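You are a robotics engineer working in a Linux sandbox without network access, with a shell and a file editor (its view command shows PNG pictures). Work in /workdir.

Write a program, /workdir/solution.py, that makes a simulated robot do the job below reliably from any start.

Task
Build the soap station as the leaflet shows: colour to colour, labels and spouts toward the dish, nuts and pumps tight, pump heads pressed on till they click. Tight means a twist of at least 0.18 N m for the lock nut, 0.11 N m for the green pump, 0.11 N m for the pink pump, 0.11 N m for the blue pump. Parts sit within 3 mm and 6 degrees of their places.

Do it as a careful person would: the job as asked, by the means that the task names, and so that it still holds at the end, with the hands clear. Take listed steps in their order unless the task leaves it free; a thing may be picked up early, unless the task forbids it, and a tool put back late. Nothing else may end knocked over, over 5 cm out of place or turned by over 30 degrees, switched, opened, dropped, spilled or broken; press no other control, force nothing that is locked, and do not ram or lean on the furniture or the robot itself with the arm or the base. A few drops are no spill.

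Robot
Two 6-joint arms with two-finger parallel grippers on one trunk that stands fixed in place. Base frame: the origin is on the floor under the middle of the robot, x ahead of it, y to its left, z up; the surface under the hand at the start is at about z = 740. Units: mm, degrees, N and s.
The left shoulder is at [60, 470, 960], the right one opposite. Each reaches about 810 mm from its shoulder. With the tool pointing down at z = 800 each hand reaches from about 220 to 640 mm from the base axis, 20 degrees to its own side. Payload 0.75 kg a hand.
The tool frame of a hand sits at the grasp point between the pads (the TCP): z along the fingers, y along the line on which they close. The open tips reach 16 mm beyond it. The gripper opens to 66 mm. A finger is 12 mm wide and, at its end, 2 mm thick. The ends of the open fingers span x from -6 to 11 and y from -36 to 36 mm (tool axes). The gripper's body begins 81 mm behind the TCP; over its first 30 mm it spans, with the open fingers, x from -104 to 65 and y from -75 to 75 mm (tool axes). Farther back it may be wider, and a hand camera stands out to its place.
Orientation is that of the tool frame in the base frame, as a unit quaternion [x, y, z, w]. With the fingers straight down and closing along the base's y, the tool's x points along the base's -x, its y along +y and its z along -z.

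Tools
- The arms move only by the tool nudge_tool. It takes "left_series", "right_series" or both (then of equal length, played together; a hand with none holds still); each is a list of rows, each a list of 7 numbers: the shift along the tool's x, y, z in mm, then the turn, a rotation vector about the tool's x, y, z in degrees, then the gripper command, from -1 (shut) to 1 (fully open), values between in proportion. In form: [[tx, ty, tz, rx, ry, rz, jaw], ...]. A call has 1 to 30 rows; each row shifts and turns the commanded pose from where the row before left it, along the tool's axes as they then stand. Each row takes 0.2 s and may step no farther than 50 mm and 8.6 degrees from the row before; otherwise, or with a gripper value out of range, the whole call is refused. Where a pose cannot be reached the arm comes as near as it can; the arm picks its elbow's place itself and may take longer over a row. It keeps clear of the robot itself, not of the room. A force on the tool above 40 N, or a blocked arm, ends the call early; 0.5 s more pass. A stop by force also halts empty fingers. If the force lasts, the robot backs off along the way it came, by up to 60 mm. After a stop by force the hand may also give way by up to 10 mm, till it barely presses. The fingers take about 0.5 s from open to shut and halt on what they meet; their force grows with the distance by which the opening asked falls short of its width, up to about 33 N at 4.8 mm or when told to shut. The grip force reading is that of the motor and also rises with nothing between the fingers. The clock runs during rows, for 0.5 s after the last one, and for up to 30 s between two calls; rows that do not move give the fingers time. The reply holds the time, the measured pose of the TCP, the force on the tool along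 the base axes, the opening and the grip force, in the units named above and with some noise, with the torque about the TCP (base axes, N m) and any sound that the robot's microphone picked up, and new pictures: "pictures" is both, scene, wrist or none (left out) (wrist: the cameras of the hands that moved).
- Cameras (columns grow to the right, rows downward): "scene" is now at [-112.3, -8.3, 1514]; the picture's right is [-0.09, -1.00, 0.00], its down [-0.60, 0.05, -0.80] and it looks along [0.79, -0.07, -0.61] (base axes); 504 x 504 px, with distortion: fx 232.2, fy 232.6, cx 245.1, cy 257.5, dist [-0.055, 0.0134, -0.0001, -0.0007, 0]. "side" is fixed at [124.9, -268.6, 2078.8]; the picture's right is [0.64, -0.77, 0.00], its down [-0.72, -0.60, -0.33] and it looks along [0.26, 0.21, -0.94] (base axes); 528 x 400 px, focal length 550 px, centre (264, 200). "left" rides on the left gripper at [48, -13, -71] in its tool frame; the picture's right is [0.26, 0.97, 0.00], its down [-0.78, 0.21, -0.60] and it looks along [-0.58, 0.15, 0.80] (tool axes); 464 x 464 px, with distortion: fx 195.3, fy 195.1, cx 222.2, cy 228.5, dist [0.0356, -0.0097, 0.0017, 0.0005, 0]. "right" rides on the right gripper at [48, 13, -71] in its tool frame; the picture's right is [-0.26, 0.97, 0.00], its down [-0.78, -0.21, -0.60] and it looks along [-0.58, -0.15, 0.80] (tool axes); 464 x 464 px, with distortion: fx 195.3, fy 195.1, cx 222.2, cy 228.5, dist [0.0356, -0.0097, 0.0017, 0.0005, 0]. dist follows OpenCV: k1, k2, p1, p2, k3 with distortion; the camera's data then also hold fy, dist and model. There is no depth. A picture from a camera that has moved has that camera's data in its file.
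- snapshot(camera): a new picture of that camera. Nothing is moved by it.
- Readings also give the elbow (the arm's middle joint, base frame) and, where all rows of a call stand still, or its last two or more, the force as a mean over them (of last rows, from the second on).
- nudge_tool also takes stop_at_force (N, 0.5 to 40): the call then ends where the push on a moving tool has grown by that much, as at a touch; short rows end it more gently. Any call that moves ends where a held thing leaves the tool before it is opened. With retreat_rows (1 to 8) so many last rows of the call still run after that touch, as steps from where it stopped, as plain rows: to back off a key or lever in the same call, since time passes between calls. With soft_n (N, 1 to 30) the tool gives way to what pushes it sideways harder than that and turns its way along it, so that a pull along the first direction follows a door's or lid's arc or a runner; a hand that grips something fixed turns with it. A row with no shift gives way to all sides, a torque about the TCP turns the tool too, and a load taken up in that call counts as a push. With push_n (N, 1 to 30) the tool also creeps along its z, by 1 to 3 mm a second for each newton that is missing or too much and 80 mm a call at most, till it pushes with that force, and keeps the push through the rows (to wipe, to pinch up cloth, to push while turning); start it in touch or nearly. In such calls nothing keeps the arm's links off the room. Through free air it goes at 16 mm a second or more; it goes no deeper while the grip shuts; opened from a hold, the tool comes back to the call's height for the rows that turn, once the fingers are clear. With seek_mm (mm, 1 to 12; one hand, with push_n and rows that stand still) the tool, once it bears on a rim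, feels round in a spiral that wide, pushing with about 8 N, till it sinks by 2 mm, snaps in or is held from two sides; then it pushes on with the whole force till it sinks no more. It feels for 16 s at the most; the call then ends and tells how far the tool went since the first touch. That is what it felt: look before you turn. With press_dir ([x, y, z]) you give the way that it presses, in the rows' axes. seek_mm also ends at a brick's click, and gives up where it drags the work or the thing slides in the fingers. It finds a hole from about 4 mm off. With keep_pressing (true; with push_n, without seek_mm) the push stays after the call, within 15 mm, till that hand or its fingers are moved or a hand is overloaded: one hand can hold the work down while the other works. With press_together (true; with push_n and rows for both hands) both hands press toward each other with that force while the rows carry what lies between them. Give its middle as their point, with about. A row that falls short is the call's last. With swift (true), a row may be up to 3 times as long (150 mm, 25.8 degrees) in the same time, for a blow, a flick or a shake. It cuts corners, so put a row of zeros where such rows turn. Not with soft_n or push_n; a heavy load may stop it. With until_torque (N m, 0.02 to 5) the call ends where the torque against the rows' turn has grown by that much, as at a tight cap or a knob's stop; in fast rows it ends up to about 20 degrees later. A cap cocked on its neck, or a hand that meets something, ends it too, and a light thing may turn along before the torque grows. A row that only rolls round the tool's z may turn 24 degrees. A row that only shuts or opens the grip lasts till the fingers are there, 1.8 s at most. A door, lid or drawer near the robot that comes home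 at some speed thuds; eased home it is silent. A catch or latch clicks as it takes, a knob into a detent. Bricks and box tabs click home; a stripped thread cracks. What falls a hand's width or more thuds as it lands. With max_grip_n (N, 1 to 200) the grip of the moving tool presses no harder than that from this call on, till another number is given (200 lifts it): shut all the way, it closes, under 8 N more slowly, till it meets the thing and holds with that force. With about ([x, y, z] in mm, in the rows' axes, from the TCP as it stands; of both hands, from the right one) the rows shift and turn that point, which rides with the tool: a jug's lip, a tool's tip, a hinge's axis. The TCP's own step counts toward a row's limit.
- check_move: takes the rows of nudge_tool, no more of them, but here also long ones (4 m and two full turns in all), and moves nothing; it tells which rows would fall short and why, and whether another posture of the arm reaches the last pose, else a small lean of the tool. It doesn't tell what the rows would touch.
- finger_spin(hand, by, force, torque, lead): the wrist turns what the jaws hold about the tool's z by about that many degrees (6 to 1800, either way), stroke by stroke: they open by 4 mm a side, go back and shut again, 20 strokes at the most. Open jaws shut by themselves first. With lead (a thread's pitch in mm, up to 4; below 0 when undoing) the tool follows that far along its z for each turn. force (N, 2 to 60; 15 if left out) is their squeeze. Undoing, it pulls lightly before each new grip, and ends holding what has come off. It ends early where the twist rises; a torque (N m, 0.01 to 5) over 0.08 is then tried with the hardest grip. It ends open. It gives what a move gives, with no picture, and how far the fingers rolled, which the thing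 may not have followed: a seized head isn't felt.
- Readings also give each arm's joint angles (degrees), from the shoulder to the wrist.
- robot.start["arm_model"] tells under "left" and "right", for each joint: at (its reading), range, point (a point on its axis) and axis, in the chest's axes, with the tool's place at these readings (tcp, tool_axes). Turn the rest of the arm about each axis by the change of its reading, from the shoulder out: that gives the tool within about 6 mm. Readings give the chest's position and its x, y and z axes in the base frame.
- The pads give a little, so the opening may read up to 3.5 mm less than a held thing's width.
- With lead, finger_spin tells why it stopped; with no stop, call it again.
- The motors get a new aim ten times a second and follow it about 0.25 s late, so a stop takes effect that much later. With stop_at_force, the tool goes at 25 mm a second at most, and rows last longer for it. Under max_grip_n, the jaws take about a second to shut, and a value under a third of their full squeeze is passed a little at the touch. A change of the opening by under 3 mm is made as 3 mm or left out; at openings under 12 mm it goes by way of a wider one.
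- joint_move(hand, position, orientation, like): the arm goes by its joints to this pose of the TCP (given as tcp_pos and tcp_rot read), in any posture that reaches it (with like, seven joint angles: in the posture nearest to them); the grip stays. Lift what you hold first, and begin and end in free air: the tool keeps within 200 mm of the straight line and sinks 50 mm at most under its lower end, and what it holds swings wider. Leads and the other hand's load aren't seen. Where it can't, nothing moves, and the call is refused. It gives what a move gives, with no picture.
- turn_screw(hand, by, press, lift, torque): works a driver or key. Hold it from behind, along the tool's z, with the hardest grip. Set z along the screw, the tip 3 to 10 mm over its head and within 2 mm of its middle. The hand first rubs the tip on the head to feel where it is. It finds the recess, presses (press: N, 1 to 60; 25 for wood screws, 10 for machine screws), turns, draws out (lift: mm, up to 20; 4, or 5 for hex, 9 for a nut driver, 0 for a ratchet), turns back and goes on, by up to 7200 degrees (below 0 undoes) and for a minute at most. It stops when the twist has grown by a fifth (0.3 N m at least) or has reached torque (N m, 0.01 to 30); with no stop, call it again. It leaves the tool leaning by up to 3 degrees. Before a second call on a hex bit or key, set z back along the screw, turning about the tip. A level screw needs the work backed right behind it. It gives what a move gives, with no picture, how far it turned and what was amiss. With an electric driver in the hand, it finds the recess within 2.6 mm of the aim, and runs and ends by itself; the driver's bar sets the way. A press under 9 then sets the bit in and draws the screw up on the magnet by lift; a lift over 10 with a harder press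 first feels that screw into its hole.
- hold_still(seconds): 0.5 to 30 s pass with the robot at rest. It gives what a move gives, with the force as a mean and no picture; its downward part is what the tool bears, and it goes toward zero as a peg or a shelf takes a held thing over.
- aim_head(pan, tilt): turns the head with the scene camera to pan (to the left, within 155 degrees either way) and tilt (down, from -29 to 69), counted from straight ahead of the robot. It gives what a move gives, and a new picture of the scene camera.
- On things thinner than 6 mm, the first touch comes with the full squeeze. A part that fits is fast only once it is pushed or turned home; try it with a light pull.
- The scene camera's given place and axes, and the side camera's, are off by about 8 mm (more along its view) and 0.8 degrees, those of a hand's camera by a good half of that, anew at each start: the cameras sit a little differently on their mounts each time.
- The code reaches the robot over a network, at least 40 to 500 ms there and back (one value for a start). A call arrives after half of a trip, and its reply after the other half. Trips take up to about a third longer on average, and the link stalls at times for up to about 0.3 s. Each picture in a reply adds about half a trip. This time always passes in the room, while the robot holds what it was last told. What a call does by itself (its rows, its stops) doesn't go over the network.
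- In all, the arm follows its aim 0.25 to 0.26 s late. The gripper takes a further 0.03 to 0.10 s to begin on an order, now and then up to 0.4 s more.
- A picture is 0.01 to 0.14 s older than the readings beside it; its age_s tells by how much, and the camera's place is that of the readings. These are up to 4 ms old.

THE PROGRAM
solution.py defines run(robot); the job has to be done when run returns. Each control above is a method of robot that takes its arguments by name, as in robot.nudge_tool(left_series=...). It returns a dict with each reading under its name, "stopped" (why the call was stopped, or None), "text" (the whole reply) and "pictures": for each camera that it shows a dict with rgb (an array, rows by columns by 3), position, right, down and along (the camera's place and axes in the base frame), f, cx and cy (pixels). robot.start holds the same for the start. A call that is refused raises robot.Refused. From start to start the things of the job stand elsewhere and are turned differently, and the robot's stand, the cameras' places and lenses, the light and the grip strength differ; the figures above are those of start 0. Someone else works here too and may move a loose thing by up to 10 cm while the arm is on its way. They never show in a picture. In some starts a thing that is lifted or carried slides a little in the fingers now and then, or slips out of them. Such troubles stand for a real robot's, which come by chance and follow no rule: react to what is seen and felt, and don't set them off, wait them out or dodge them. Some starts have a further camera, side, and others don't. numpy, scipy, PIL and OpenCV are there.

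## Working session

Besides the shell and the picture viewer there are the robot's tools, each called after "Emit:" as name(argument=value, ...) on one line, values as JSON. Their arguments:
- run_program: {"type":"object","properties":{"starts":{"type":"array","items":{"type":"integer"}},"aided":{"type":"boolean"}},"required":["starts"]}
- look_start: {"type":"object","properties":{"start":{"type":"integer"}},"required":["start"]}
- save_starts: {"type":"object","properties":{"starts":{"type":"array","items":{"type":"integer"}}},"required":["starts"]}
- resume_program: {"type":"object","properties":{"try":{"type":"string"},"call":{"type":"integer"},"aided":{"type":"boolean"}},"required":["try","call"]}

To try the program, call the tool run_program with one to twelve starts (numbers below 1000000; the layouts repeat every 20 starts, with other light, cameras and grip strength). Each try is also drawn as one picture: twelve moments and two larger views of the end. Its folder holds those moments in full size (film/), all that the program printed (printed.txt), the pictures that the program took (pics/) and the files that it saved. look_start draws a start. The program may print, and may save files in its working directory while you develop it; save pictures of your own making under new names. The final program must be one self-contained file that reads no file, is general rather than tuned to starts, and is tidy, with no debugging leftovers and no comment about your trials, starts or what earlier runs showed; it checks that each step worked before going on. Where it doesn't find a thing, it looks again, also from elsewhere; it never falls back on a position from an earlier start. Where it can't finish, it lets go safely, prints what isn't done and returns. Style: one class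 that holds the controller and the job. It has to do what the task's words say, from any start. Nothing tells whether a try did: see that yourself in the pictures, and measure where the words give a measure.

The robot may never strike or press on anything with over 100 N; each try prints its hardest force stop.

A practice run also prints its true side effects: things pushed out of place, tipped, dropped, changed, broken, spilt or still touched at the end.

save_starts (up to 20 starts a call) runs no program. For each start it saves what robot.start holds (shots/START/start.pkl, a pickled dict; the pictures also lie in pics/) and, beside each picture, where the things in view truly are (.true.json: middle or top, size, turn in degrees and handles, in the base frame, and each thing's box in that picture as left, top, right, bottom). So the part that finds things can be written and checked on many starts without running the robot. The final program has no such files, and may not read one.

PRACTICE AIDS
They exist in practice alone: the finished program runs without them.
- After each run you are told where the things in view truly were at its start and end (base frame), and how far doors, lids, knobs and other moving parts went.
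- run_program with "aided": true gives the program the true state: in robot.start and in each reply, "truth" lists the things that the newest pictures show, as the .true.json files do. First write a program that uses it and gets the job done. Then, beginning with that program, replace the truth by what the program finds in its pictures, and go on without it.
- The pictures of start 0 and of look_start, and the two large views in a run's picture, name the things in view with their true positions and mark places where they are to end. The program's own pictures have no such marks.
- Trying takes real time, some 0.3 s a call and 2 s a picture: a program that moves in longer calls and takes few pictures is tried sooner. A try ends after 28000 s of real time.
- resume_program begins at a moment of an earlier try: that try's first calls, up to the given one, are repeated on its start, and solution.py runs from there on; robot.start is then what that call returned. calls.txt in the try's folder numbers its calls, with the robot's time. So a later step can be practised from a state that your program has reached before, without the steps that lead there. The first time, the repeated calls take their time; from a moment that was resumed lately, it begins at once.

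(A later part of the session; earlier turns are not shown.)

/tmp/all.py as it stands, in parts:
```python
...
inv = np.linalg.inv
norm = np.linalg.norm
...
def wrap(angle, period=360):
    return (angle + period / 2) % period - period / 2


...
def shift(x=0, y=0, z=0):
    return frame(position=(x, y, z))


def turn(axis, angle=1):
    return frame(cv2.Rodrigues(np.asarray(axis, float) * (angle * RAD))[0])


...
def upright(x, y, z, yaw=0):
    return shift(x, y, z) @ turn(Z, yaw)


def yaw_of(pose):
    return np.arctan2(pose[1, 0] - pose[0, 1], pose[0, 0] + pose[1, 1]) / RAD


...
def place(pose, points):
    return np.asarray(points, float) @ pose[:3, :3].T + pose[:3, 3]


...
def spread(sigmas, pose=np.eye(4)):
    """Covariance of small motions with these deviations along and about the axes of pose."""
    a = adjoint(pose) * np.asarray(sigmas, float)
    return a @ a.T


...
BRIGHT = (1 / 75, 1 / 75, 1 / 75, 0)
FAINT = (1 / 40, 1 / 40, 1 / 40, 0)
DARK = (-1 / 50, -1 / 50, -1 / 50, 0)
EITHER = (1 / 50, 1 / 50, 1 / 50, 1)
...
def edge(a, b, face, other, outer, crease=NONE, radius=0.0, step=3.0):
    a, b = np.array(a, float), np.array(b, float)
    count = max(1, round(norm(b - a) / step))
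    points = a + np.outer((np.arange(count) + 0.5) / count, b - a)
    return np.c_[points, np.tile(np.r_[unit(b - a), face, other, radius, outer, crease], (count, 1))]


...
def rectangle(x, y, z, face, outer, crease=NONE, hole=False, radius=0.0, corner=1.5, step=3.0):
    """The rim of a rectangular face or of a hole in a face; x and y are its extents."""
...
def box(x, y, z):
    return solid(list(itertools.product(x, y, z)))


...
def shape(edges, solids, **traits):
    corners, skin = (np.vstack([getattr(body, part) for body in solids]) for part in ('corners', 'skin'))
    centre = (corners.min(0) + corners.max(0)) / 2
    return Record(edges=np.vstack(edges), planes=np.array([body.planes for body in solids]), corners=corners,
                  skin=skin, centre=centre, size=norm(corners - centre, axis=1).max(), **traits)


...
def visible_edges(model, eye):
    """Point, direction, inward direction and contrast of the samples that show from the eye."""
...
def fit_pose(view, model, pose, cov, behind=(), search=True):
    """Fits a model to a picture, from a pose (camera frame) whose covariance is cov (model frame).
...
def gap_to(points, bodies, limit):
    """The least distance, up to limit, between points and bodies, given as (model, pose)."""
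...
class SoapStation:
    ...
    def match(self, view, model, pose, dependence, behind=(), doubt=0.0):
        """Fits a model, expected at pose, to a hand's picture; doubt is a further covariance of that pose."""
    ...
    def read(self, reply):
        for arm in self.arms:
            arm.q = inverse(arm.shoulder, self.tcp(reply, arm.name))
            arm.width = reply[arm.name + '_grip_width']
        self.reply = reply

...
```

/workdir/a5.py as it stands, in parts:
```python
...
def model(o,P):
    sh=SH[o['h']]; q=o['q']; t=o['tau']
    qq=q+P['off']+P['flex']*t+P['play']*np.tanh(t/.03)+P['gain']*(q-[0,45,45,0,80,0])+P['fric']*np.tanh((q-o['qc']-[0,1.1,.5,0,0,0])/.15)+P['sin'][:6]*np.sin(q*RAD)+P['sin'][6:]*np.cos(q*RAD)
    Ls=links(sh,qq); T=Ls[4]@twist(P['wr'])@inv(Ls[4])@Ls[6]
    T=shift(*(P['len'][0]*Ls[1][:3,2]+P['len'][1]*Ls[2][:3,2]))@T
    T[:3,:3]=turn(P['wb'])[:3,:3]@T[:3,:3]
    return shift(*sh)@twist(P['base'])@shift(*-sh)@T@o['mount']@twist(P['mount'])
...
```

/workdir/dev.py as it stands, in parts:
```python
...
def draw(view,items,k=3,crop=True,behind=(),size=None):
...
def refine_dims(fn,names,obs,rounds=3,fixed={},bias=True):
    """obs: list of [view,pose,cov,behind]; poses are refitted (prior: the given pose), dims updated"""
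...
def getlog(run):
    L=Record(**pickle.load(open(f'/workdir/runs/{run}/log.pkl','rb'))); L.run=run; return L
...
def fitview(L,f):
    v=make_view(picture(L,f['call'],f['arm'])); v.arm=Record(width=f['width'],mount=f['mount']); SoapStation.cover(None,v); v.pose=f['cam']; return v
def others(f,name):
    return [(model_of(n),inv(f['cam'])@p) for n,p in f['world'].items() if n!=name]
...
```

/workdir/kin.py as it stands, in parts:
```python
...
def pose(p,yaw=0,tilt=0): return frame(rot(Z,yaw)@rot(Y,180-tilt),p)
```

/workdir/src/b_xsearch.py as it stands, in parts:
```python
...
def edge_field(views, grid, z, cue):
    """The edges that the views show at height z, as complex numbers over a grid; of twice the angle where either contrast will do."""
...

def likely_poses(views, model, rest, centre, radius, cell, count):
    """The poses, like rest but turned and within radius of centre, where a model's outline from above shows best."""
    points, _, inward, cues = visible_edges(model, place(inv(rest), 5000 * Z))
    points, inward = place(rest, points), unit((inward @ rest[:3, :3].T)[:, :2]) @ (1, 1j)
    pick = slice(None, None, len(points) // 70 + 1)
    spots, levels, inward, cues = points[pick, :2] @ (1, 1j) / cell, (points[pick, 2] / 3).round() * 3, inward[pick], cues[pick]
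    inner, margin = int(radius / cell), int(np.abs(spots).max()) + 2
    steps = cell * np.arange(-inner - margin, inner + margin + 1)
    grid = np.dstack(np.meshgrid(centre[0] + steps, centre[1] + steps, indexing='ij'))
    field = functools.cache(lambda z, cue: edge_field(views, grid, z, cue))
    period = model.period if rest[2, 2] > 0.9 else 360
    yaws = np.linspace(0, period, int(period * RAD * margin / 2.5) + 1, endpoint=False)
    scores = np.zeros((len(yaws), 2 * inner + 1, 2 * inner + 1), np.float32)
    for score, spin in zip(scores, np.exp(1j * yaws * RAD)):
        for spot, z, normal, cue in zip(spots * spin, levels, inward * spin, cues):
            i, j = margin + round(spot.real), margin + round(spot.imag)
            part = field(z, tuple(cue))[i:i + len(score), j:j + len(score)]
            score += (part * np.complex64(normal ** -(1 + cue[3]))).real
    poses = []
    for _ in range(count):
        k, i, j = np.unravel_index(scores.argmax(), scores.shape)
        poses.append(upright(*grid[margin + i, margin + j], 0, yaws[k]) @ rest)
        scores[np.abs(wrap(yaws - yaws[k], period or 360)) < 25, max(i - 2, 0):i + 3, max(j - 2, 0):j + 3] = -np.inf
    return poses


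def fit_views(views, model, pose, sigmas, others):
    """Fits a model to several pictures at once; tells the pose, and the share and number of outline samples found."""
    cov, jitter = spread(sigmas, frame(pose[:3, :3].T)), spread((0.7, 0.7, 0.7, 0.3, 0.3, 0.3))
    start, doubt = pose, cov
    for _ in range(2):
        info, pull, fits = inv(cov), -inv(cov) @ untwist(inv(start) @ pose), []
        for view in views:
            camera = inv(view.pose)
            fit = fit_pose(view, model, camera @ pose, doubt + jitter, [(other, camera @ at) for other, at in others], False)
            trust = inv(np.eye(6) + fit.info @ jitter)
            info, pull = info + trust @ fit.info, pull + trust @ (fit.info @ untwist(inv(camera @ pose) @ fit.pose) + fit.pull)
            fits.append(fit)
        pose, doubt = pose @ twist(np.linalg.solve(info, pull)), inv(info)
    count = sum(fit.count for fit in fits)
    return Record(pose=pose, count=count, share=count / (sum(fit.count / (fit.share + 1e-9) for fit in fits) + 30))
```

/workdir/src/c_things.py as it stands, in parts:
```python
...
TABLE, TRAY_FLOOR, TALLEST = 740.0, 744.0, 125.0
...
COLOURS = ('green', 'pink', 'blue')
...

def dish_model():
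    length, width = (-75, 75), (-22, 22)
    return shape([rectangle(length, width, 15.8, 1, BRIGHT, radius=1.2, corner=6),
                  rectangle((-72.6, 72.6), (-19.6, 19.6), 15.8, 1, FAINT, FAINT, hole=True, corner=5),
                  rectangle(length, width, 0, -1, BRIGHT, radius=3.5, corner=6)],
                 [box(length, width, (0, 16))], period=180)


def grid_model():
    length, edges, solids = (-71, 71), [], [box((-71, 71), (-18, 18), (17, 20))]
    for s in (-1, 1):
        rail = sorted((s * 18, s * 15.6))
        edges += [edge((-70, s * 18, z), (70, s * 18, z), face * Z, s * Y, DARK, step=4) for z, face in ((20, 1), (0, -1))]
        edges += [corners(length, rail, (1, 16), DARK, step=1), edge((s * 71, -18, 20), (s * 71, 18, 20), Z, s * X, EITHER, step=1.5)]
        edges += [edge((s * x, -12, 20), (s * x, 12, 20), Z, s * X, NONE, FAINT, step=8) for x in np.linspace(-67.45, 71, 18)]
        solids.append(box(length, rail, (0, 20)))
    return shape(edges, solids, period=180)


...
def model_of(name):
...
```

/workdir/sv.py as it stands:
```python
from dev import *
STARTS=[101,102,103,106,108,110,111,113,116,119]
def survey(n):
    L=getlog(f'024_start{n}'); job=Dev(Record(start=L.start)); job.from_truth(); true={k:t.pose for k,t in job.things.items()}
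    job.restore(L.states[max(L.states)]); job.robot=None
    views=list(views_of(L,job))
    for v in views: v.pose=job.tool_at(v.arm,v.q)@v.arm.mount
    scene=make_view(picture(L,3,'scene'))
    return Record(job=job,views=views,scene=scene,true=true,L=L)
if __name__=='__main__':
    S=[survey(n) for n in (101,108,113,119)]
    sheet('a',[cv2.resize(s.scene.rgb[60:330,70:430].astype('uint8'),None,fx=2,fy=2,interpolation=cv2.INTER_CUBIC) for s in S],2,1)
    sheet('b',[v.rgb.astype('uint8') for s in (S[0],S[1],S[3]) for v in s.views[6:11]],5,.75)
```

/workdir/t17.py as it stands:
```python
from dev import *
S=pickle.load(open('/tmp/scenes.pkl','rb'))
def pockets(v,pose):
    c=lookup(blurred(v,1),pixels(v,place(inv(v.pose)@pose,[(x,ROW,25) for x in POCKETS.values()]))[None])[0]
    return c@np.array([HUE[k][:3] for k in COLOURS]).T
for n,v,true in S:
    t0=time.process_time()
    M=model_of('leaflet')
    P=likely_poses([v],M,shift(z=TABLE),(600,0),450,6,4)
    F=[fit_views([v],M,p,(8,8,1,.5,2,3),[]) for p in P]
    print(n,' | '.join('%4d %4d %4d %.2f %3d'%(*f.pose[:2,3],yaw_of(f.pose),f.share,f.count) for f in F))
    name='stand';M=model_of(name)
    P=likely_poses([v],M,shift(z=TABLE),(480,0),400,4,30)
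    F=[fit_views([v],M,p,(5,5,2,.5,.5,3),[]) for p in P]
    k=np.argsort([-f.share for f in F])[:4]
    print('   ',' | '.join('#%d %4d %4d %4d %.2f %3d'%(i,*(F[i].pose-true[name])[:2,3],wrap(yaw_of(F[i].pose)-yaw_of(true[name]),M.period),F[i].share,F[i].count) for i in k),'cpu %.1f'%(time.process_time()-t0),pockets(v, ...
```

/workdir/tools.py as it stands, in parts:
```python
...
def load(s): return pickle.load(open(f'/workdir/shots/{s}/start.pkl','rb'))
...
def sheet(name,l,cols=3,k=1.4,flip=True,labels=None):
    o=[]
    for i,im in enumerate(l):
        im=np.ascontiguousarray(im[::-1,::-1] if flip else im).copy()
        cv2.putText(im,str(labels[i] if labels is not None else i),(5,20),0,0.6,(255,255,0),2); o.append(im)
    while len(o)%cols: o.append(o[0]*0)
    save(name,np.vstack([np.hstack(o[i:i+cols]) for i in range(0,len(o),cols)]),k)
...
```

```bash
cd /workdir && sed -i 's/for fit in fits) + 30))/for fit in fits) + 10))/' src/b_xsearch.py && cat > t20.py <<'EOF'
from sv import *
for n in STARTS:
    s=survey(n); t0=time.process_time(); T=s.job.things; st=T['stand'].pose
    for a,V in zip(s.job.arms,(s.views[:6],s.views[11:17])):
      for name in ('left tray','right tray'):
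        M=model_of(name); true=T[a.name+' tray'].pose
        P=likely_poses(V,M,shift(z=TABLE),st[:2,3]+(0,280*a.side),130,3,5)
        F=[fit_views(V,M,p,(5,5,1,.3,.3,3),[(T['stand'].model,st)]) for p in P]
        k=np.argsort([-f.share for f in F])[:3]
        print(n,a.name[0],name[0],' | '.join('#%d %4d %4d %4d %.2f %3d'%(i,*(F[i].pose-true)[:2,3],wrap(yaw_of(F[i].pose)-yaw_of(true),M.period),F[i].share,F[i].count) for i in k), (true-s.true[a.name+' tray'])[:2,3])
    print('cpu %.1f'%(time.process_time()-t0))
EOF
python t20.py
```

```text
101 l l #0    0   -5    0 0.64 334 | #1  -69   -6 -179 0.58 300 | #4    6   -5   -1 0.43 231 [1.33 0.26]
101 l r #0    0   -4    0 0.61 109 | #1   85 -113  -34 0.46  93 | #2   87 -111  -34 0.46  92 [1.33 0.26]
101 r l #2   20  -21  -90 0.52 199 | #0  -11   -1 -179 0.38 173 | #1   20   94  -92 0.23 233 [ 0.88 -1.48]
101 r r #0    0   -1    0 0.87 130 | #1  -11   -1    0 0.74 110 | #2    0    7    0 0.67 128 [ 0.88 -1.48]
cpu 1.7
102 l l #0   -1   -1    0 0.68 268 | #2    2    0 -179 0.41 191 | #4   35    1    0 0.41 170 [-3.89  1.56]
102 l r #1   -2    3    0 0.63  80 | #4   15   22  -89 0.57  71 | #2    8   21  -89 0.54  68 [-3.89  1.56]
102 r l #1  -77   64 -100 0.24 211 | #4  -63   57  -97 0.24 210 | #2    4  103  -90 0.22 225 [-1.94  4.36]
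102 r r #0    1   -1    0 0.92 159 | #4    2   -1    0 0.88 151 | #1  -11   -1    0 0.81 137 [-1.94  4.36]
cpu 1.6
103 l l #1   -1   -4    0 0.72 397 | #4   -1  -14    0 0.64 382 | #0  -73   -4  179 0.61 331 [-0.36  1.96]
103 l r #1   25  -74   -1 0.61 200 | #0   41  -54   88 0.57 181 | #4   46  -55   88 0.56 173 [-0.36  1.96]
103 r l #1   12   97  -92 0.26 282 | #2  -40   98  -91 0.23 242 | #3  -11   97  -92 0.23 242 [-1.04 -1.78]
103 r r #2    1    1    0 0.89  83 | #3   -9    1    0 0.88  82 | #0    7  117   -1 0.61 178 [-1.04 -1.78]
cpu 1.6
106 l l #0    0    0    0 0.70 283 | #3    0  -13    0 0.61 262 | #1   -2    2  179 0.43 173 [ 0.18 -2.27]
106 l r #0    0    2    0 0.63  78 | #1  -12    0    0 0.44  56 | #2    7   22  -89 0.42  54 [ 0.18 -2.27]
106 r l #0  -56   87  -89 0.29 282 | #1  -48   87  -89 0.27 270 | #4  -51   96  -90 0.22 219 [-0.53  0.28]
106 r r #0    0   -1    0 0.93 128 | #2    0   -1    0 0.92 121 | #3  -16   -1    0 0.86 108 [-0.53  0.28]
cpu 1.5
108 l l #0   -1   -1    0 0.66 314 | #1   -1  -13    0 0.53 280 | #4   -1  -30    0 0.51 306 [-4.93  2.28]
108 l r #1  -11    0    0 0.60 110 | #0   -2   -1    0 0.56 105 | #2    8   21  -89 0.52  99 [-4.93  2.28]
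108 r l #0  130   88   -1 0.37 255 | #2  131   81    0 0.37 248 | #4  130   97    0 0.35 250 [-3.52 -2.39]
108 r r #0    0    1    0 0.91  98 | #2   20  -19   89 0.91  98 | #3  -13    1    0 0.81  83 [-3.52 -2.39]
cpu 1.5
110 l l #0    0   -4    0 0.71 287 | #1    0  -15    0 0.56 249 | #4    0  -23    1 0.50 241 [-3.43  4.83]
110 l r #0    0   -2    0 0.68 115 | #3   -1  -10    0 0.59 103 | #1   -7   -2    0 0.57  97 [-3.43  4.83]
110 r l #2    6    0    0 0.59 184 | #0   -1    0 -179 0.46 185 | #3  -12    0 -179 0.35 147 [0.19 2.81]
110 r r #2    1    0    0 0.92 137 | #0   -1    0    0 0.91 136 | #1  -10    0    0 0.75 112 [0.19 2.81]
cpu 1.6
111 l l #1    0   -4    0 0.64 232 | #0    0   -3 -179 0.57 155 | #3  -72   -5 -179 0.54 197 [1.71 1.29]
111 l r #0    0   -3    0 0.81 116 | #1  -11   -3    0 0.69  98 | #3  -20   17  -89 0.68  95 [1.71 1.29]
111 r l #1   31    9  179 0.64 266 | #0  -11    9  179 0.57 292 | #2  -16    9  179 0.55 293 [ -0.37 -11.15]
111 r r #0    0    9    0 0.96 250 | #3   20  -10   89 0.95 231 | #4    0    9    0 0.95 248 [ -0.37 -11.15]
cpu 1.5
113 l l #0   -1    0    0 0.65 245 | #1  -71    1 -179 0.55 185 | #3   31    2    0 0.35 152 [ 2.1  -2.75]
113 l r #3   -2    2    0 0.74 143 | #0   -9    2    0 0.57 112 | #4   28    2    0 0.48  92 [ 2.1  -2.75]
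113 r l #1  -10  -35  -90 0.40 189 | #4  -18   68  -89 0.38 346 | #0  -17  -26  -89 0.35 179 [ 1.14 -2.03]
113 r r #3    1    5    0 0.82 141 | #0    1    4    0 0.82 138 | #1   -4    0    0 0.77 129 [ 1.14 -2.03]
cpu 1.5
116 l l #0   -1   -3    0 0.68 239 | #2   -1  -12    0 0.63 218 | #1   -3   -6  179 0.46 183 [-0.72  1.28]
116 l r #0   -2   -2    0 0.71  92 | #1   -9   -2    0 0.62  79 | #2   17   17   89 0.58  92 [-0.72  1.28]
116 r l #1  -55   69  -90 0.37 402 | #0  -57   49  -92 0.32 301 | #2  -53   37  -90 0.29 251 [ 0.09 -1.29]
116 r r #0    1    0    0 0.95 220 | #1  -11    0    0 0.87 196 | #3    2   -1    0 0.82 187 [ 0.09 -1.29]
cpu 1.6
119 l l #0    0   -2    0 0.71 302 | #2    0  -17    0 0.64 302 | #3   -8   -3    0 0.39 162 [ 0.41 -0.91]
119 l r #0   -1    0    0 0.71 115 | #3    9    0    0 0.52  82 | #2  -15    0    0 0.45  73 [ 0.41 -0.91]
119 r l #0  -15   90  -91 0.31 337 | #3   -3   90  -89 0.27 293 | #1   21   87  -89 0.26 264 [-1.67 -2.32]
119 r r #0    0    1   -1 0.89 162 | #4    5    1   -1 0.84 153 | #1   -8    2   -1 0.80 146 [-1.67 -2.32]
cpu 1.7
```

```bash
cd /workdir && cat > t21.py <<'EOF'
from sv import *
import sys
D={}
for n in STARTS:
    s=survey(n); T=s.job.things
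    for v in s.views: v.arm=Record(name=v.arm.name)
    D[n]=Record(views=s.views,true=s.true,est={k:t.pose for k,t in T.items()},truth=s.L.start['truth'])
pickle.dump(D,open('/tmp/views.pkl','wb'))
EOF
python t21.py; cat > t22.py <<'EOF'
from dev import *
D=pickle.load(open('/tmp/views.pkl','rb'))
import sys
REST={'bottle':744,'pump':818,'head':744,'dish':744,'grid':744,'bar':756,'nut':744}
for n,s in D.items():
    t0=time.process_time(); found=[(model_of(k),p) for k,p in s.est.items()]
    for side,V,names in (('left',s.views[6:11],[c+' '+k for k in ('bottle','pump','head') for c in COLOURS]),('right',s.views[17:22],['bar','dish','grid','nut 1'])):
      tray=s.est[side+' tray']; off=(tray-s.true[side+' tray'])[:3,3]
      for name in names:
        M=model_of(name); z=next(REST[w] for w in name.split() if w in REST); true=s.true[name]
        P=likely_poses(V,M,shift(z=z),tray[:2,3],150,2,4)
        F=[fit_views(V,M,p,(3,3,2,.5,.5,4),found) for p in P]
        k=np.argsort([-f.share for f in F])[:3]; found.append((M,F[k[0]].pose))
        if len(sys.argv)<2 or sys.argv[1] in name:
          print(n,'%-12s'%name,' | '.join('#%d %4d %4d %3d %4d %.2f %3d'%(i,*(F[i].pose-true)[:3,3]-off,wrap(yaw_of(F[i].pose)-yaw_of(true),90 if 'bottle' in name else M.period or 1),F[i].share,F[i].count) for i in k))
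    print('cpu %.1f'%(time.process_time()-t0))
EOF
python t22.py > /tmp/o.txt; head -42 /tmp/o.txt; grep -v cpu /tmp/o.txt | awk '{ $1=$1; print }' | python3 -c "
import sys,re
for l in sys.stdin:
    m=re.match(r'(\d+) (.*?) #\d (\S+) (\S+) (\S+) (\S+) (\S+) (\S+) \| (.*)',l)
    if max(abs(int(m[3])),abs(int(m[4])),abs(int(m[6])))>7 or float(m[7])<.6: print(l.strip())
"
```

```text
101 green bottle #0    0   -2   0    0 0.72 242 | #1    0   -2   0    0 0.72 242 | #3    0   -2   0    0 0.71 237
101 pink bottle  #0    0   -3   0    0 0.81 289 | #1    0   -3   0    0 0.81 289 | #3    0   -3   0    0 0.80 286
101 blue bottle  #1    0   -3   0    0 0.81 287 | #0    0   -3   0    0 0.81 287 | #2    0   -3   0   -1 0.80 284
101 green pump   #0    0   -3   0    0 0.81 299 | #3   -2   -1   1    0 0.61 227 | #1   67  -62   0    0 0.23  47
101 pink pump    #0    0   -3   0    0 0.83 292 | #1    0   -3   0    0 0.81 286 | #3  113  143  -1    0 0.27  24
101 blue pump    #2   75  -48  12    0 0.33  17 | #0  -32 -111  12    0 0.27  65 | #3   35  -86  10    0 0.24  72
101 green head   #0    0   -3   0    0 0.75 214 | #1    0   -3   0    0 0.72 209 | #2    0   -4   0    0 0.72 207
101 pink head    #0    0   -3   0    0 0.82 227 | #2   -1   -3   0    0 0.82 227 | #1    0   -4   0    0 0.82 225
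101 blue head    #3   -1   -3   0    0 0.81 266 | #0    0   -3   0    0 0.81 267 | #1    0   -5   0    0 0.67 224
101 bar          #1    0   -1   3    0 0.92 1146 | #2    0   -1   3    0 0.92 1145 | #0    0   -1   3    0 0.92 1145
101 dish         #3   -7 -167  -1    0 0.56 248 | #0    0    0   1    0 0.47 325 | #1   -7    0   0    0 0.46 322
101 grid         #1   54  -21   0  -89 0.33 128 | #3   50  -21   0   82 0.30 131 | #2   29  -20   0   89 0.30 116
101 nut 1        #0    0   -2   2    0 0.78 167 | #1    0  -69   2    0 0.73 177 | #2  -11 -145   0    0 0.12   3
cpu 3.9
102 green bottle #2    0    0   0    0 0.63 213 | #1    0    0   0    0 0.63 213 | #0    0    0   0    0 0.63 212
102 pink bottle  #1    0    0   0    0 0.79 254 | #0    0    0   0    0 0.79 254 | #2    0    0   0    0 0.79 253
102 blue bottle  #1    0    0   0    0 0.66 237 | #3    0    0   0    0 0.66 237 | #2    0    0   0    0 0.66 237
102 green pump   #0    0    0   0    0 0.77 284 | #3    0    0   0    0 0.77 281 | #1    0    0   0    0 0.76 275
102 pink pump    #0    0    0   0    0 0.88 347 | #1  119  158   0    0 0.48  21 | #2  119  154   0    0 0.43  26
102 blue pump    #1  -47  -12   2    0 0.32  35 | #0 -128   -6   4    0 0.26  62 | #2  -45    5   4    0 0.24  46
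102 green head   #2    0    0   0    0 0.74 289 | #0    0    0   0    0 0.73 285 | #3    0    0   0    0 0.72 281
102 pink head    #1    0    0   0    0 0.79 306 | #2    0    0   0    0 0.79 305 | #0    0    0   0    0 0.79 304
102 blue head    #0   -1    0   0    0 0.66 238 | #1   -1   -1   0    0 0.61 222 | #3   -2    0   0    2 0.61 219
102 bar          #1    1   -2   2    0 0.96 1245 | #0    1   -2   2    0 0.96 1245 | #3  -55   -3   2    0 0.67 889
102 dish         #0    1   -1   2    0 0.58 377 | #1   -7   -1   2    0 0.53 332 | #3  -16   -1   2    0 0.45 287
102 grid         #1    1   -1   2    0 0.92 494 | #0    1   -1   2    0 0.92 494 | #3   42  -21   1   89 0.36 188
102 nut 1        #3    1   -2   1    0 0.78 182 | #2  -67 -142   1    0 0.10   1 | #0   -9 -143   1    0 0.02   0
cpu 3.7
103 green bottle #1    0   -1   1    0 0.72 255 | #0    0   -1   1    0 0.72 255 | #3    0   -2   1   -1 0.70 247
103 pink bottle  #1    0   -1   1    0 0.73 261 | #0    0   -1   1    0 0.73 261 | #2    0   -1   2    0 0.72 260
103 blue bottle  #0    0   -2   1    0 0.82 299 | #1    0   -2   1    0 0.82 299 | #3    0   -2   1   -1 0.80 292
103 green pump   #0    0   -2   1    0 0.83 305 | #1    0   -2   1    0 0.83 303 | #2    0   -1   1    0 0.71 262
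103 pink pump    #0    0   -2   1    0 0.83 274 | #2    0   -2   1    0 0.82 272 | #1    0   -2   1    0 0.82 272
103 blue pump    #0   -1   -2   1    0 0.81 287 | #2    0   -2   1    0 0.81 288 | #1   -1   -2   1    0 0.78 279
103 green head   #0    0   -2   0    0 0.74 265 | #2    0   -2   0    0 0.74 264 | #1    0   -3   0    0 0.73 264
103 pink head    #3    0   -3   1    0 0.83 287 | #1    0   -3   0    0 0.82 285 | #0   -1   -3   0    0 0.81 283
103 blue head    #0   -1   -3   0    0 0.70 207 | #1    0   -2   1    0 0.68 203 | #3   -2   -4   0    0 0.66 190
103 bar          #1    2    1   4    0 0.91 1148 | #0    2    1   4    0 0.91 1148 | #3    2    1   4    0 0.91 1148
103 dish         #2  110 -164  -1    0 0.67 224 | #0    1    1   1    0 0.63 481 | #3   -7    1   2    0 0.58 430
103 grid         #0    1    0   3    0 0.93 529 | #3    1    0   3    0 0.93 529 | #1   34  -19   3  -89 0.34 181
103 nut 1        #2    7  -48   3    0 0.77 196 | #0    1    1   2    0 0.76 183 | #3   -7 -142   1    0 0.20   2
cpu 3.7
101 blue pump #2 75 -48 12 0 0.33 17 | #0 -32 -111 12 0 0.27 65 | #3 35 -86 10 0 0.24 72
101 dish #3 -7 -167 -1 0 0.56 248 | #0 0 0 1 0 0.47 325 | #1 -7 0 0 0 0.46 322
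101 grid #1 54 -21 0 -89 0.33 128 | #3 50 -21 0 82 0.30 131 | #2 29 -20 0 89 0.30 116
102 blue pump #1 -47 -12 2 0 0.32 35 | #0 -128 -6 4 0 0.26 62 | #2 -45 5 4 0 0.24 46
102 dish #0 1 -1 2 0 0.58 377 | #1 -7 -1 2 0 0.53 332 | #3 -16 -1 2 0 0.45 287
103 dish #2 110 -164 -1 0 0.67 224 | #0 1 1 1 0 0.63 481 | #3 -7 1 2 0 0.58 430
103 nut 1 #2 7 -48 3 0 0.77 196 | #0 1 1 2 0 0.76 183 | #3 -7 -142 1 0 0.20 2
106 blue pump #3 -45 -75 2 0 0.39 47 | #1 -128 -72 5 0 0.24 58 | #0 -48 -58 5 0 0.14 28
106 dish #0 1 -1 0 0 0.53 381 | #1 1 40 3 0 0.43 230 | #3 7 40 3 0 0.42 229
106 nut 1 #3 -16 -51 1 0 0.78 190 | #0 -8 -141 2 0 0.12 3 | #1 -124 -144 1 0 0.00 0
108 dish #0 -6 -164 -1 0 0.66 258 | #1 109 -164 -1 0 0.57 184 | #2 -60 -111 0 -89 0.47 277
108 grid #0 42 -19 2 89 0.33 160 | #2 -20 -18 2 -89 0.31 154 | #1 33 -18 1 88 0.30 120
110 nut 1 #0 0 -67 2 0 0.81 201 | #1 0 0 3 0 0.79 182 | #2 -70 -142 1 0 0.00 0
111 green pump #0 -25 88 5 0 0.25 100 | #3 50 -45 3 0 0.20 40 | #1 50 -71 3 0 0.19 25
111 bar #1 2 9 2 0 0.90 996 | #0 2 9 2 0 0.90 996 | #2 2 9 2 0 0.90 996
111 dish #0 2 10 1 0 0.65 507 | #1 163 -103 -3 -89 0.43 253 | #2 163 -80 -2 -89 0.37 221
111 grid #0 2 9 2 0 0.93 554 | #2 2 9 2 0 0.93 553 | #1 2 10 2 0 0.91 548
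111 nut 1 #3 2 9 1 0 0.81 221 | #0 -10 -132 1 0 0.00 0 | #1 -124 -132 1 0 0.00 0
113 dish #0 0 2 0 0 0.57 422 | #1 -7 2 0 0 0.56 414 | #3 -6 44 2 0 0.34 239
116 blue pump #0 -111 -7 4 0 0.23 54 | #3 -43 -21 6 0 0.23 51 | #2 -40 -83 8 0 0.15 17
116 dish #3 -6 -166 -2 0 0.65 212 | #1 109 -166 -2 0 0.65 201 | #0 0 0 2 0 0.63 464
119 green bottle #1 0 0 0 1 0.59 204 | #0 0 0 0 0 0.58 201 | #3 0 0 0 0 0.58 200
119 green pump #0 -22 75 4 0 0.26 86 | #1 -50 -81 3 0 0.22 61 | #3 -54 -64 3 0 0.18 52
119 dish #2 -26 -162 -1 0 0.67 232 | #0 2 1 3 0 0.57 427 | #1 -6 2 1 0 0.54 410
```

```bash
cd /workdir && cat > t23.py <<'EOF'
from dev import *
D=pickle.load(open('/tmp/views.pkl','rb'))
ims=[]
for n in (101,108):
    s=D[n]; V=s.views[17:22]; M=model_of('dish')
    f=fit_views(V,M,s.true['dish']@shift(z=1),(3,3,2,.5,.5,4),[]); print(f.share)
    for v in V[:3]: ims.append(draw(v,[(M,inv(v.pose)@f.pose)],5,size=450))
sheet('a',ims,3,1,False)
EOF
python t23.py
```

```text
0.48049117243071987
0.45177001713741893
```

View /workdir/v/a.png

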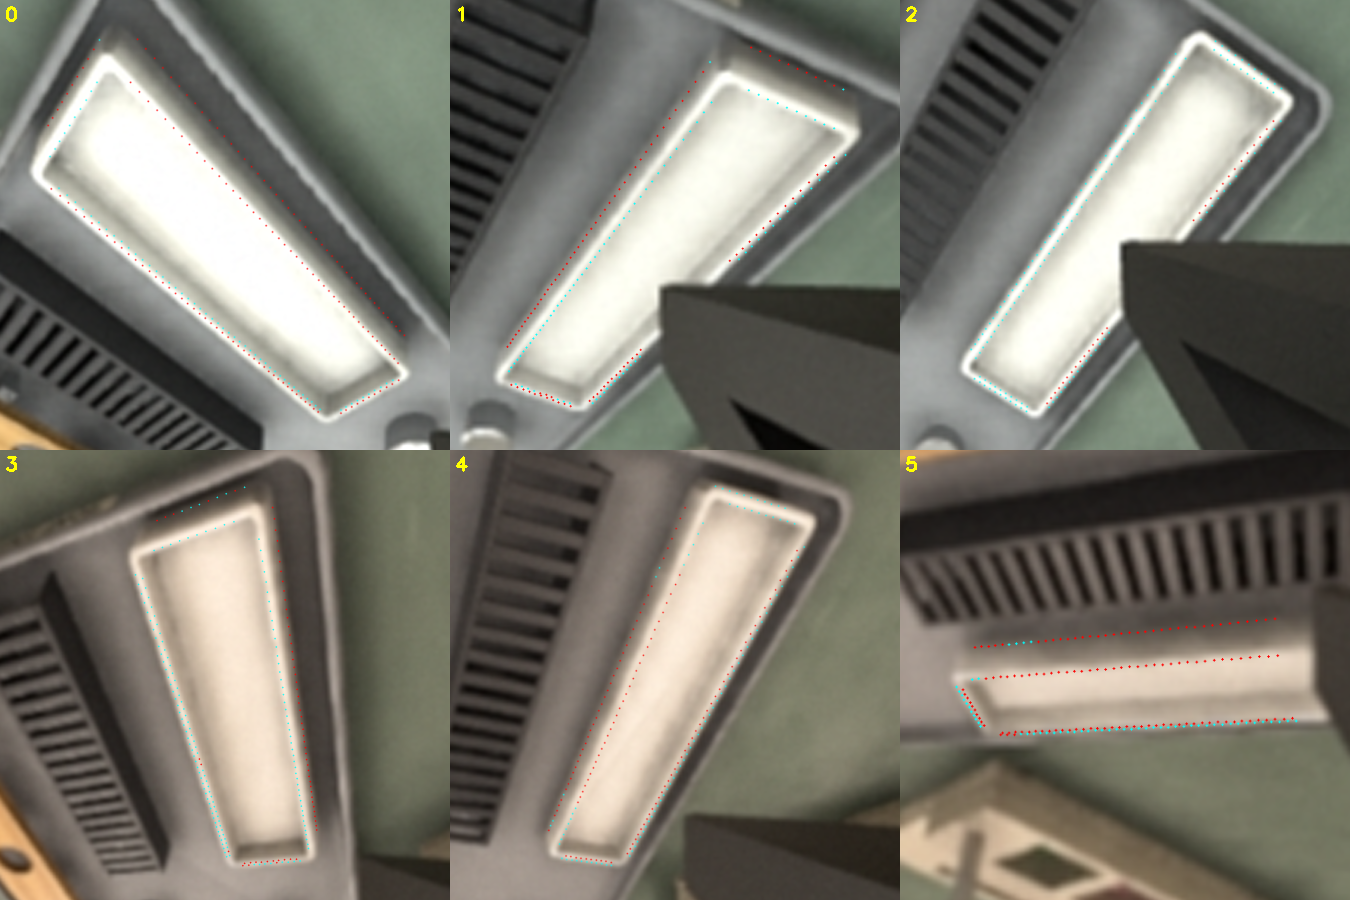

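```bash
cd /workdir && cat > t24.py <<'EOF'
from dev import *
D=pickle.load(open('/tmp/views.pkl','rb'))
def dm(L=75,W=22,H=15.8,r=1.2,l=72.6,w=19.6,inner=1,bottom=0):
    length,width=(-L,L),(-W,W)
    e=[rectangle(length, width, H, 1, BRIGHT, BRIGHT, radius=r, corner=6)]
    if inner: e.append(rectangle((-l,l), (-w,w), H, 1, FAINT, FAINT, hole=True, corner=5))
    if bottom: e.append(rectangle(length, width, 0, -1, BRIGHT, radius=3.5, corner=6))
    return shape(e,[box(length, width, (0, 16))], period=180)
close=[]
for run in ('012_start14','012_start34','017_start14','009_start12'):
    try: L=getlog(run)
    except Exception as e: continue
    for f in L.fits:
        if f['name']=='dish' and f['good']:
            try: close.append((fitview(L,f),f['pose'],others(f,'dish')))
            except Exception as e: pass
print(len(close))
for kw in (dict(),dict(inner=0),dict(bottom=1)):
    M=dm(**kw)
    F=[fit_views(s.views[17:22],M,s.true['dish']@shift(z=1),(3,3,2,.5,.5,4),[]) for s in D.values()]
    print(kw,np.array([f.share for f in F]),np.array([f.pose[2,3] for f in F]).round(0))
    print('   close',np.array([fit_pose(v,M,p,spread((1,1,1,1,1,1)),b,False).share for v,p,b in close[::2]]))
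print('old close',np.array([fit_pose(v,model_of('dish'),p,spread((1,1,1,1,1,1)),b,False).share for v,p,b in close[::2]]))
M=dm(inner=0); obs=[]
for s in D.values():
    V=s.views[17:22]; f=fit_views(V,M,s.true['dish']@shift(z=1),(3,3,2,.5,.5,4),[])
    obs+=[[v,inv(v.pose)@f.pose,spread((.7,.7,.7,.3,.3,.3)),[]] for v in V]
refine_dims(dm,['L','W','r'],obs,2,dict(inner=0))
refine_dims(dm,['L','W','r','l','w'],[[v,p,spread((1,1,1,1,1,1)),b] for v,p,b in close],2)
EOF
python t24.py
```

```text
32
{} [0.62 0.8  0.77 0.73 0.53 0.77 0.7  0.7  0.62 0.7 ] [746. 746. 746. 746. 747. 746. 745. 747. 745. 746.]
   close [0.94 0.94 0.93 0.92 0.92 0.94 1.   0.99 1.   0.79 0.94 0.94 0.92 0.93 0.91 0.9 ]
{'inner': 0} [0.95 0.96 0.97 0.97 0.91 0.97 0.94 0.97 0.91 0.93] [747. 746. 748. 746. 748. 747. 746. 748. 747. 747.]
   close [1.   1.   0.97 1.   0.84 0.99 1.   0.99 1.   1.   1.   1.   0.94 0.97 0.97 0.99]
{'bottom': 1} [0.52 0.68 0.66 0.62 0.48 0.7  0.67 0.67 0.68 0.64] [745. 746. 747. 745. 747. 745. 745. 747. 746. 746.]
   close [0.94 0.94 0.93 0.92 0.92 0.94 1.   0.99 1.   0.79 0.94 0.94 0.92 0.93 0.91 0.9 ]
old close [0.94 0.94 0.93 0.92 0.92 0.94 1.   0.99 1.   0.79 0.94 0.94 0.92 0.93 0.91 0.9 ]
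L=75.03(0.12) W=22.08(0.10) r=0.89(0.31) bias -0.10 rms 0.22
L=75.01(0.12) W=22.06(0.10) r=0.86(0.31) bias -0.11 rms 0.19
L=76.43(0.49) W=21.86(0.07) r=0.93(0.16) l=72.62(0.32) w=19.60(0.05) bias -0.21 rms 0.25
L=76.45(0.42) W=21.80(0.07) r=0.74(0.16) l=72.80(0.39) w=19.64(0.05) bias -0.24 rms 0.26
```

```bash
cd /workdir && python - <<'EOF'
p='src/c_things.py'; s=open(p).read()
a=s.index('def dish_model'); b=s.index('def grid_model')
s=s[:a]+'''def dish_model():
    length, width = (-75, 75), (-22, 22)
    return shape([rectangle(length, width, 15.8, 1, BRIGHT, BRIGHT, radius=0.9, corner=6)], [box(length, width, (0, 16))], period=180)


'''+s[b:]
open(p,'w').write(s)
p='src/b_xsearch.py'; s=open(p).read()
s=s.replace('''def likely_poses(views, model, rest, centre, radius, cell, count):
    """The poses, like rest but turned and within radius of centre, where a model's outline from above shows best."""
    points, _, inward, cues = visible_edges(model, place(inv(rest), 5000 * Z))
''','''def likely_poses(views, model, rest, centre, radius, cell):
    """Yields the poses, like rest but turned and within radius of centre, where a model's outline from above shows best."""
    outline = Record(edges=model.edges * (np.arange(21) < 17), planes=model.planes)
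    points, _, inward, cues = visible_edges(outline, place(inv(rest), 5000 * Z))
''')
s=s.replace('''    poses = []
    for _ in range(count):
        k, i, j = np.unravel_index(scores.argmax(), scores.shape)
        poses.append(upright(*grid[margin + i, margin + j], 0, yaws[k]) @ rest)
        scores[np.abs(wrap(yaws - yaws[k], period or 360)) < 25, max(i - 2, 0):i + 3, max(j - 2, 0):j + 3] = -np.inf
    return poses
''','''    for _ in range(60):
        k, i, j = np.unravel_index(scores.argmax(), scores.shape)
        yield upright(*grid[margin + i, margin + j], 0, yaws[k]) @ rest
        scores[np.abs(wrap(yaws - yaws[k], period or 360)) < 25, max(i - 2, 0):i + 3, max(j - 2, 0):j + 3] = -np.inf
''')
open(p,'w').write(s)
EOF
cat > t22.py <<'EOF'
from dev import *
D=pickle.load(open('/tmp/views.pkl','rb'))
import sys
REST={'bottle':[shift(z=744)],'pump':[shift(z=818),shift(z=759)@turn(Y,90)],'head':[shift(z=744)],'dish':[shift(z=744)],'grid':[shift(z=744)],'bar':[shift(z=756),shift(z=744)],'nut':[shift(z=744)]}
for n,s in D.items():
    t0=time.process_time(); trays=[(model_of(k),p) for k,p in s.est.items() if 'tray' in k]; found=[(model_of('stand'),s.est['stand'])]
    for side,V,names in (('left',s.views[6:11],[c+' '+k for k in ('bottle','head','pump') for c in COLOURS]),('right',s.views[17:22],['bar','dish','grid','nut 1','nut 2'])):
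      tray=s.est[side+' tray']; off=(tray-s.true[side+' tray'])[:3,3]
      for name in names:
        M=model_of(name); true=s.true[name]; F=[]
        for rest in next(REST[w] for w in name.split() if w in REST):
            P=(p for p in likely_poses(V,M,rest,tray[:2,3],170,2) if gap_to(place(p,M.skin[::3]),found,0)>-4)
            F+=[fit_views(V,M,p,(3,3,2,.5,.5,4) if rest[2,2]>.9 else (3,3,3,4,4,4),found+trays) for p in itertools.islice(P,4)]
        if not F: print(n,name,'none'); continue
        k=np.argsort([-f.share for f in F])[:3]; found.append((M,F[k[0]].pose))
        if 'nut' in name: true=min((s.true['nut 1'],s.true['nut 2']),key=lambda t:norm((t-F[k[0]].pose)[:3,3]))
        print(n,'%-12s'%name,' | '.join('#%d %4d %4d %3d %4d %.2f %3d'%(i,*(F[i].pose-true)[:3,3]-off,wrap(yaw_of(F[i].pose)-yaw_of(true),90 if 'bottle' in name else M.period or 1),F[i].share,F[i].count) for i in k))
        if F[k[0]].pose[2,2]<.9: print('     lying',place(F[k[0]].pose,M.centre),F[k[0]].pose[:3,2],'true',[(t['centre'],t['yaw']) for t in s.truth if t['name']==name])
    print('cpu %.1f'%(time.process_time()-t0))
EOF
python t22.py > /tmp/o.txt; cat /tmp/o.txt | python3 -c "
import sys,re
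for l in sys.stdin:
    m=re.match(r'(\d+) (.*?) #\d +(\S+) +(\S+) +(\S+) +(\S+) +(\S+) +(\S+)',l)
    if not m or max(abs(int(m[3])),abs(int(m[4])),abs(int(m[6])))>11 or float(m[7])<.62: print(l.strip())
"
```

```text
lying [423.08 430.35 760.12] [ 0.46  0.87 -0.15] true [([422.0, 433.0, 761.0], 75.0)]
101 grid         #2   46  -21   1  -89 0.36 163 | #0   54  -21   0  -89 0.34 126 | #1   44  -21   0   89 0.32 119
cpu 6.1
lying [564.34 385.01 761.07] [-0.63 -0.78 -0.01] true [([568.0, 382.0, 759.0], 73.0)]
102 grid         #1   42  -21   1   89 0.36 185 | #2   35  -21   1  -88 0.35 185 | #0  -14  -22   1  -88 0.34 187
cpu 5.8
cpu 5.7
106 blue pump    #4   -7  -12 -53    0 0.66 186 | #5  -15  -28 -54    0 0.50 122 | #6   -1  -15 -55    0 0.40 115
lying [569.43 497.59 759.74] [-0.45 -0.89 -0.01] true [([569.0, 498.0, 759.0], 85.0)]
106 grid         #0   44  -21   2  -89 0.37 187 | #1   35  -21   2   89 0.36 184 | #3   27  -21   2  -88 0.36 181
cpu 5.8
108 grid         #0   41  -19   2   89 0.33 177 | #1   56  -18   0  -88 0.29 113 | #2   50  -19   1   86 0.27 110
cpu 6.0
110 grid         #0   40  -20   3  -89 0.33 165 | #2   54  -19   1  -89 0.31 122 | #3  -24  -20   2  -89 0.30 148
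cpu 5.8
111 green pump   #4   12    6 -53    0 0.62 149 | #6   26   17 -53    0 0.47 118 | #7   29   11 -51    0 0.45 107
lying [566.84 357.83 760.03] [0.86 0.51 0.01] true [([566.0, 358.0, 759.0], -124.0)]
cpu 6.1
113 grid         #1   39  -17   3   89 0.39 209 | #3   31  -17   3   89 0.38 202 | #2   47  -17   2   89 0.38 196
cpu 5.9
116 blue pump    #5   -9  -14 -54    0 0.78 215 | #4   -9  -15 -54    0 0.66 172 | #7   -3  -19 -54    0 0.32  93
lying [501.32 427.65 760.24] [-0.67 -0.74 -0.02] true [([501.0, 429.0, 759.0], 70.0)]
116 grid         #1   42  -20   2  -89 0.34 163 | #0   34  -20   2   89 0.32 152 | #3   47  -20   0   89 0.31 117
cpu 6.2
119 green bottle #1    0    0   0    1 0.59 204 | #0    0    0   0    0 0.58 201 | #3    0    0   0    0 0.58 200
119 green pump   #4    4  -14 -54    0 0.71 117 | #6  -76  -50 -55    0 0.26  73 | #0  -22   75   4    0 0.26  86
lying [411.92 323.04 759.62] [ 0.33 -0.94 -0.03] true [([412.0, 323.0, 759.0], 132.0)]
119 grid         #3  -58  -11   0   89 0.39 166 | #2   39  -24   2  -88 0.37 186 | #0  -60  -22   1   89 0.36 178
cpu 6.0
```

```bash
cd /workdir && python - <<'EOF'
p='src/b_xsearch.py'; s=open(p).read()
s=s.replace('''    outline = Record(edges=model.edges * (np.arange(21) < 17), planes=model.planes)
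''','''    creases = model.edges[:, 17:].any(1, keepdims=True) * EITHER
    outline = Record(edges=np.c_[model.edges[:, :17], creases], planes=model.planes)
''')
open(p,'w').write(s)
s=open('t17.py').read().replace("likely_poses([v],M,shift(z=TABLE),(600,0),450,6,4)","list(itertools.islice(likely_poses([v],M,shift(z=TABLE),true['stand'][:2,3]+(250,0),200,6),3))").replace("likely_poses([v],M,shift(z=TABLE),(480,0),400,4,30)","list(itertools.islice(likely_poses([v],M,shift(z=TABLE),(480,0),400,4),30))")
open('t17.py','w').write(s)
EOF
python t22.py > /tmp/o.txt; grep grid /tmp/o.txt; cat /tmp/o.txt | python3 -c "
import sys,re
for l in sys.stdin:
    m=re.match(r'(\d+) (.*?) #\d +(\S+) +(\S+) +(\S+) +(\S+) +(\S+) +(\S+)',l)
    if m and (max(abs(int(m[3])),abs(int(m[4])),abs(int(m[6])))>11 or float(m[7])<.62): print(l.strip())
"; python t17.py
```

```text
101 grid         #0    0   -1   2    0 0.90 541 | #1  -24   -1   3    0 0.66 410 | #2   -9   -1   2    0 0.66 393
102 grid         #0    1   -1   2    0 0.92 494 | #2  -22   -2   2    0 0.70 378 | #1   34  -21   1  -89 0.35 185
103 grid         #1    1    0   3    0 0.93 529 | #0    1    0   3    0 0.93 529 | #2   -6    1   3    0 0.80 449
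106 grid         #3   -8   -1   0    0 0.68 341 | #0  -16   -1   1    0 0.60 302 | #2   35  -21   2   89 0.36 184
108 grid         #2   33  -18   2   89 0.31 160 | #0   42  -18   1   88 0.29 116 | #3  -20  -17   0  -89 0.28 121
110 grid         #2    0    0   3    0 0.89 513 | #1    0    0   3    0 0.89 513 | #3   31  -20   3   89 0.32 157
111 grid         #0    2    9   2    0 0.93 554 | #2    9  -14   1  -86 0.37 189 | #3    2  -13   1  -86 0.36 187
113 grid         #0    0    1   2    0 0.93 496 | #3   -8    2   2    0 0.80 419 | #2   39  -17   3   89 0.39 209
116 grid         #3    1    0   2    0 0.93 510 | #2  -17    0   1    0 0.61 327 | #1   34  -20   2   89 0.32 152
119 grid         #1    1    0   3    0 0.91 567 | #2   30  -23   1   89 0.35 173 | #0  -60  -24   0   89 0.33 177
106 blue pump    #4   -7  -12 -53    0 0.66 187 | #5  -15  -28 -54    0 0.50 122 | #6   -1  -15 -55    0 0.39 113
108 grid         #2   33  -18   2   89 0.31 160 | #0   42  -18   1   88 0.29 116 | #3  -20  -17   0  -89 0.28 121
111 green pump   #4   12    6 -53    0 0.62 149 | #6   26   17 -53    0 0.47 118 | #7   29   11 -51    0 0.46 108
116 blue pump    #5   -9  -14 -54    0 0.78 215 | #4   -9  -15 -54    0 0.66 172 | #7   -3  -19 -54    0 0.32  93
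119 green bottle #1    0    0   0    1 0.59 204 | #0    0    0   0    0 0.58 201 | #3    0    0   0    0 0.58 200
119 green pump   #4    4  -14 -54    0 0.71 117 | #6  -76  -50 -55    0 0.26  73 | #0  -22   75   4    0 0.26  86
101  590   36   -2 0.66  20 |  590   37   -2 0.67  20 |  600   30    2 0.45  13
    #19  -10   -2    0 0.88 156 | #7   -9   -2    0 0.88 155 | #0   -9   -3    0 0.88 155 | #5   30   54  179 0.63 107 cpu 1.0 [2.86 3.2  2.49]
102  677  172    6 0.64  17 |  677  175    5 0.64  17 |  896  -35   90 0.34   7
    #0    1   -2    0 0.76 109 | #1    2   -2    0 0.76 109 | #3    0   -2    0 0.76 109 | #5   -6   -2 -179 0.46  66 cpu 0.9 [1.01 2.39 2.24]
103  771  160    0 0.56  16 |  962  -72   86 0.34   7 |  945  -71   86 0.34   8
    #1   19   18    1 0.82 129 | #0   17   18    1 0.81 128 | #5   15   18    1 0.81 127 | #25   23   19    1 0.81 126 cpu 0.9 [1.97 2.96 2.59]
106  675   35    1 0.67  20 |  857  283  -78 0.36   8 |  892  290  -78 0.34   7
    #0   -2    3    0 0.76 135 | #9   -3    3    0 0.76 135 | #6  -72    6 -179 0.48  89 | #7    0   59    0 0.47  83 cpu 1.0 [2.29 2.72 3.35]
108  786   34   -6 0.65  18 |  785   33   -5 0.65  18 | 1044  277  -81 0.29   6
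    #0    1  -16    0 0.70 106 | #3    0  -17    0 0.70 106 | #6    1  -17   -1 0.70 106 | #7  -53  -54 -179 0.55  87 cpu 1.0 [1.8  2.58 1.66]
110  582  114  -11 0.66  19 |  583  117  -12 0.66  19 |  611  101   -1 0.32   9
    #4    9   -1    0 0.84 148 | #9   10   -2    0 0.84 148 | #0    9   -2    0 0.84 148 | #5    8   -3    0 0.84 148 cpu 1.1 [2.9  3.02 2.86]
111  763   87    0 0.64  18 |  763   85    0 0.64  18 |  765   91   -1 0.59  16
    #0    4    8    0 0.81 126 | #20    3    9    0 0.81 126 | #25    1    8    0 0.80 125 | #1   76   10 -179 0.73 107 cpu 1.1 [2.28 2.57 2.33]
113  627   39    7 0.54  18 |  628   29    8 0.54  18 |  870 -200   83 0.32   8
    #6    2    0    0 0.77 159 | #0    3    0    0 0.77 158 | #7   -8   55    0 0.47  96 | #4   18  -56   -1 0.45  91 cpu 1.1 [3.53 3.76 3.43]
116  639  115    0 0.70  23 |  656  106    6 0.42  14 |  639  114    0 0.70  23
    #3   -2    3    0 0.86 173 | #0   -1    3    0 0.86 172 | #19   18   70  179 0.60 117 | #1   20   70  179 0.60 117 cpu 1.0 [2.67 3.08 3.21]
119  610   37   -3 0.50  13 |  610   44   -4 0.50  13 |  636   27    6 0.37  10
    #0  -12   -7    0 0.78 113 | #4  -10   -7    0 0.78 113 | #18  -14   -7    0 0.78 113 | #6  -14   -8    0 0.75 110 cpu 1.1 [2.72 2.7  2.07]
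```

```bash
cd /workdir && python - <<'EOF'
p='src/b_xsearch.py'; s=open(p).read()
s=s.replace('''    creases = model.edges[:, 17:].any(1, keepdims=True) * EITHER
    outline = Record(edges=np.c_[model.edges[:, :17], creases], planes=model.planes)
''','''    outline = Record(edges=model.edges.copy(), planes=model.planes)
    outer, crease = outline.edges[:, 13:17], outline.edges[:, 17:]
    crease[crease.any(1)] = outer[crease.any(1) & ((outer * crease).sum(1) < 0)] = EITHER
''')
open(p,'w').write(s)
p='src/c_things.py'; s=open(p).read()
s=s.replace("edges += [edge((-70, s * 18, z), (70, s * 18, z), face * Z, s * Y, DARK, step=4) for z, face in ((20, 1), (0, -1))]",
"edges += [edge((-70, s * 18, z), (70, s * 18, z), face * Z, s * Y, DARK, FAINT, step=4) for z, face in ((20, 1), (0, -1))]")
open(p,'w').write(s)
EOF
python t22.py > /tmp/o.txt; grep grid /tmp/o.txt
cat > t25.py <<'EOF'
from dev import *
D=pickle.load(open('/tmp/views.pkl','rb'))
s=D[108]; V=s.views[17:22]; M=model_of('grid')
f=fit_views(V,M,s.true['grid']@shift(z=2),(3,3,2,.5,.5,4),[]); print(f.share)
ims=[draw(v,[(M,inv(v.pose)@f.pose)],5,size=400) for v in V]
c=f.pose[:2,3]; st=2*np.arange(-50,51); grid=np.dstack(np.meshgrid(c[0]+st,c[1]+st,indexing='ij'))
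E=edge_field(V,grid,765,EITHER); ims.append(cv2.resize(np.dstack([np.clip(E.real,0,1),np.clip(-E.real,0,1),0*E.real])*400,(400,400),interpolation=0).clip(0,255).astype('uint8'))
sheet('a',ims,3,1,False)
EOF
python t25.py
```

```text
101 grid         #0    0   -1   2    0 0.85 588 | #2   -9   -1   2    0 0.64 438 | #3  -24   -1   3    0 0.64 453
102 grid         #0    1   -1   2    0 0.86 569 | #1   -6   -1   2    0 0.73 480 | #3    9   -1   2    0 0.70 482
103 grid         #0    1    0   3    0 0.84 583 | #1    2    0   3    0 0.79 549 | #2   -6    1   3    0 0.73 505
106 grid         #0    2   -1   2    0 0.86 555 | #2   -8   -1   0    0 0.66 406 | #1  -15   -1   1    0 0.64 394
108 grid         #0    1    1   3    0 0.88 603 | #1    1    1   3    0 0.87 592 | #2   -6    1   3    0 0.75 505
110 grid         #0    0    0   3    0 0.89 619 | #1   -8    0   3    0 0.80 562 | #3   11    0   1    0 0.68 471
111 grid         #0    2    9   2    0 0.87 624 | #2   96  -66   0    4 0.52  95 | #1   87  -66   0    3 0.33 204
113 grid         #0    0    2   2    0 0.85 549 | #1   -8    2   2    0 0.74 469 | #2   -7  -70   0    0 0.40  72
116 grid         #0    1    0   2    0 0.90 596 | #1   -7    0   2    0 0.80 520 | #2  -17    0   1    0 0.63 407
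119 grid         #0    1    0   3    0 0.89 656 | #2   -6    1   3    0 0.76 545 | #1  -14    3   3    0 0.68 486
0.8848530496484426
```

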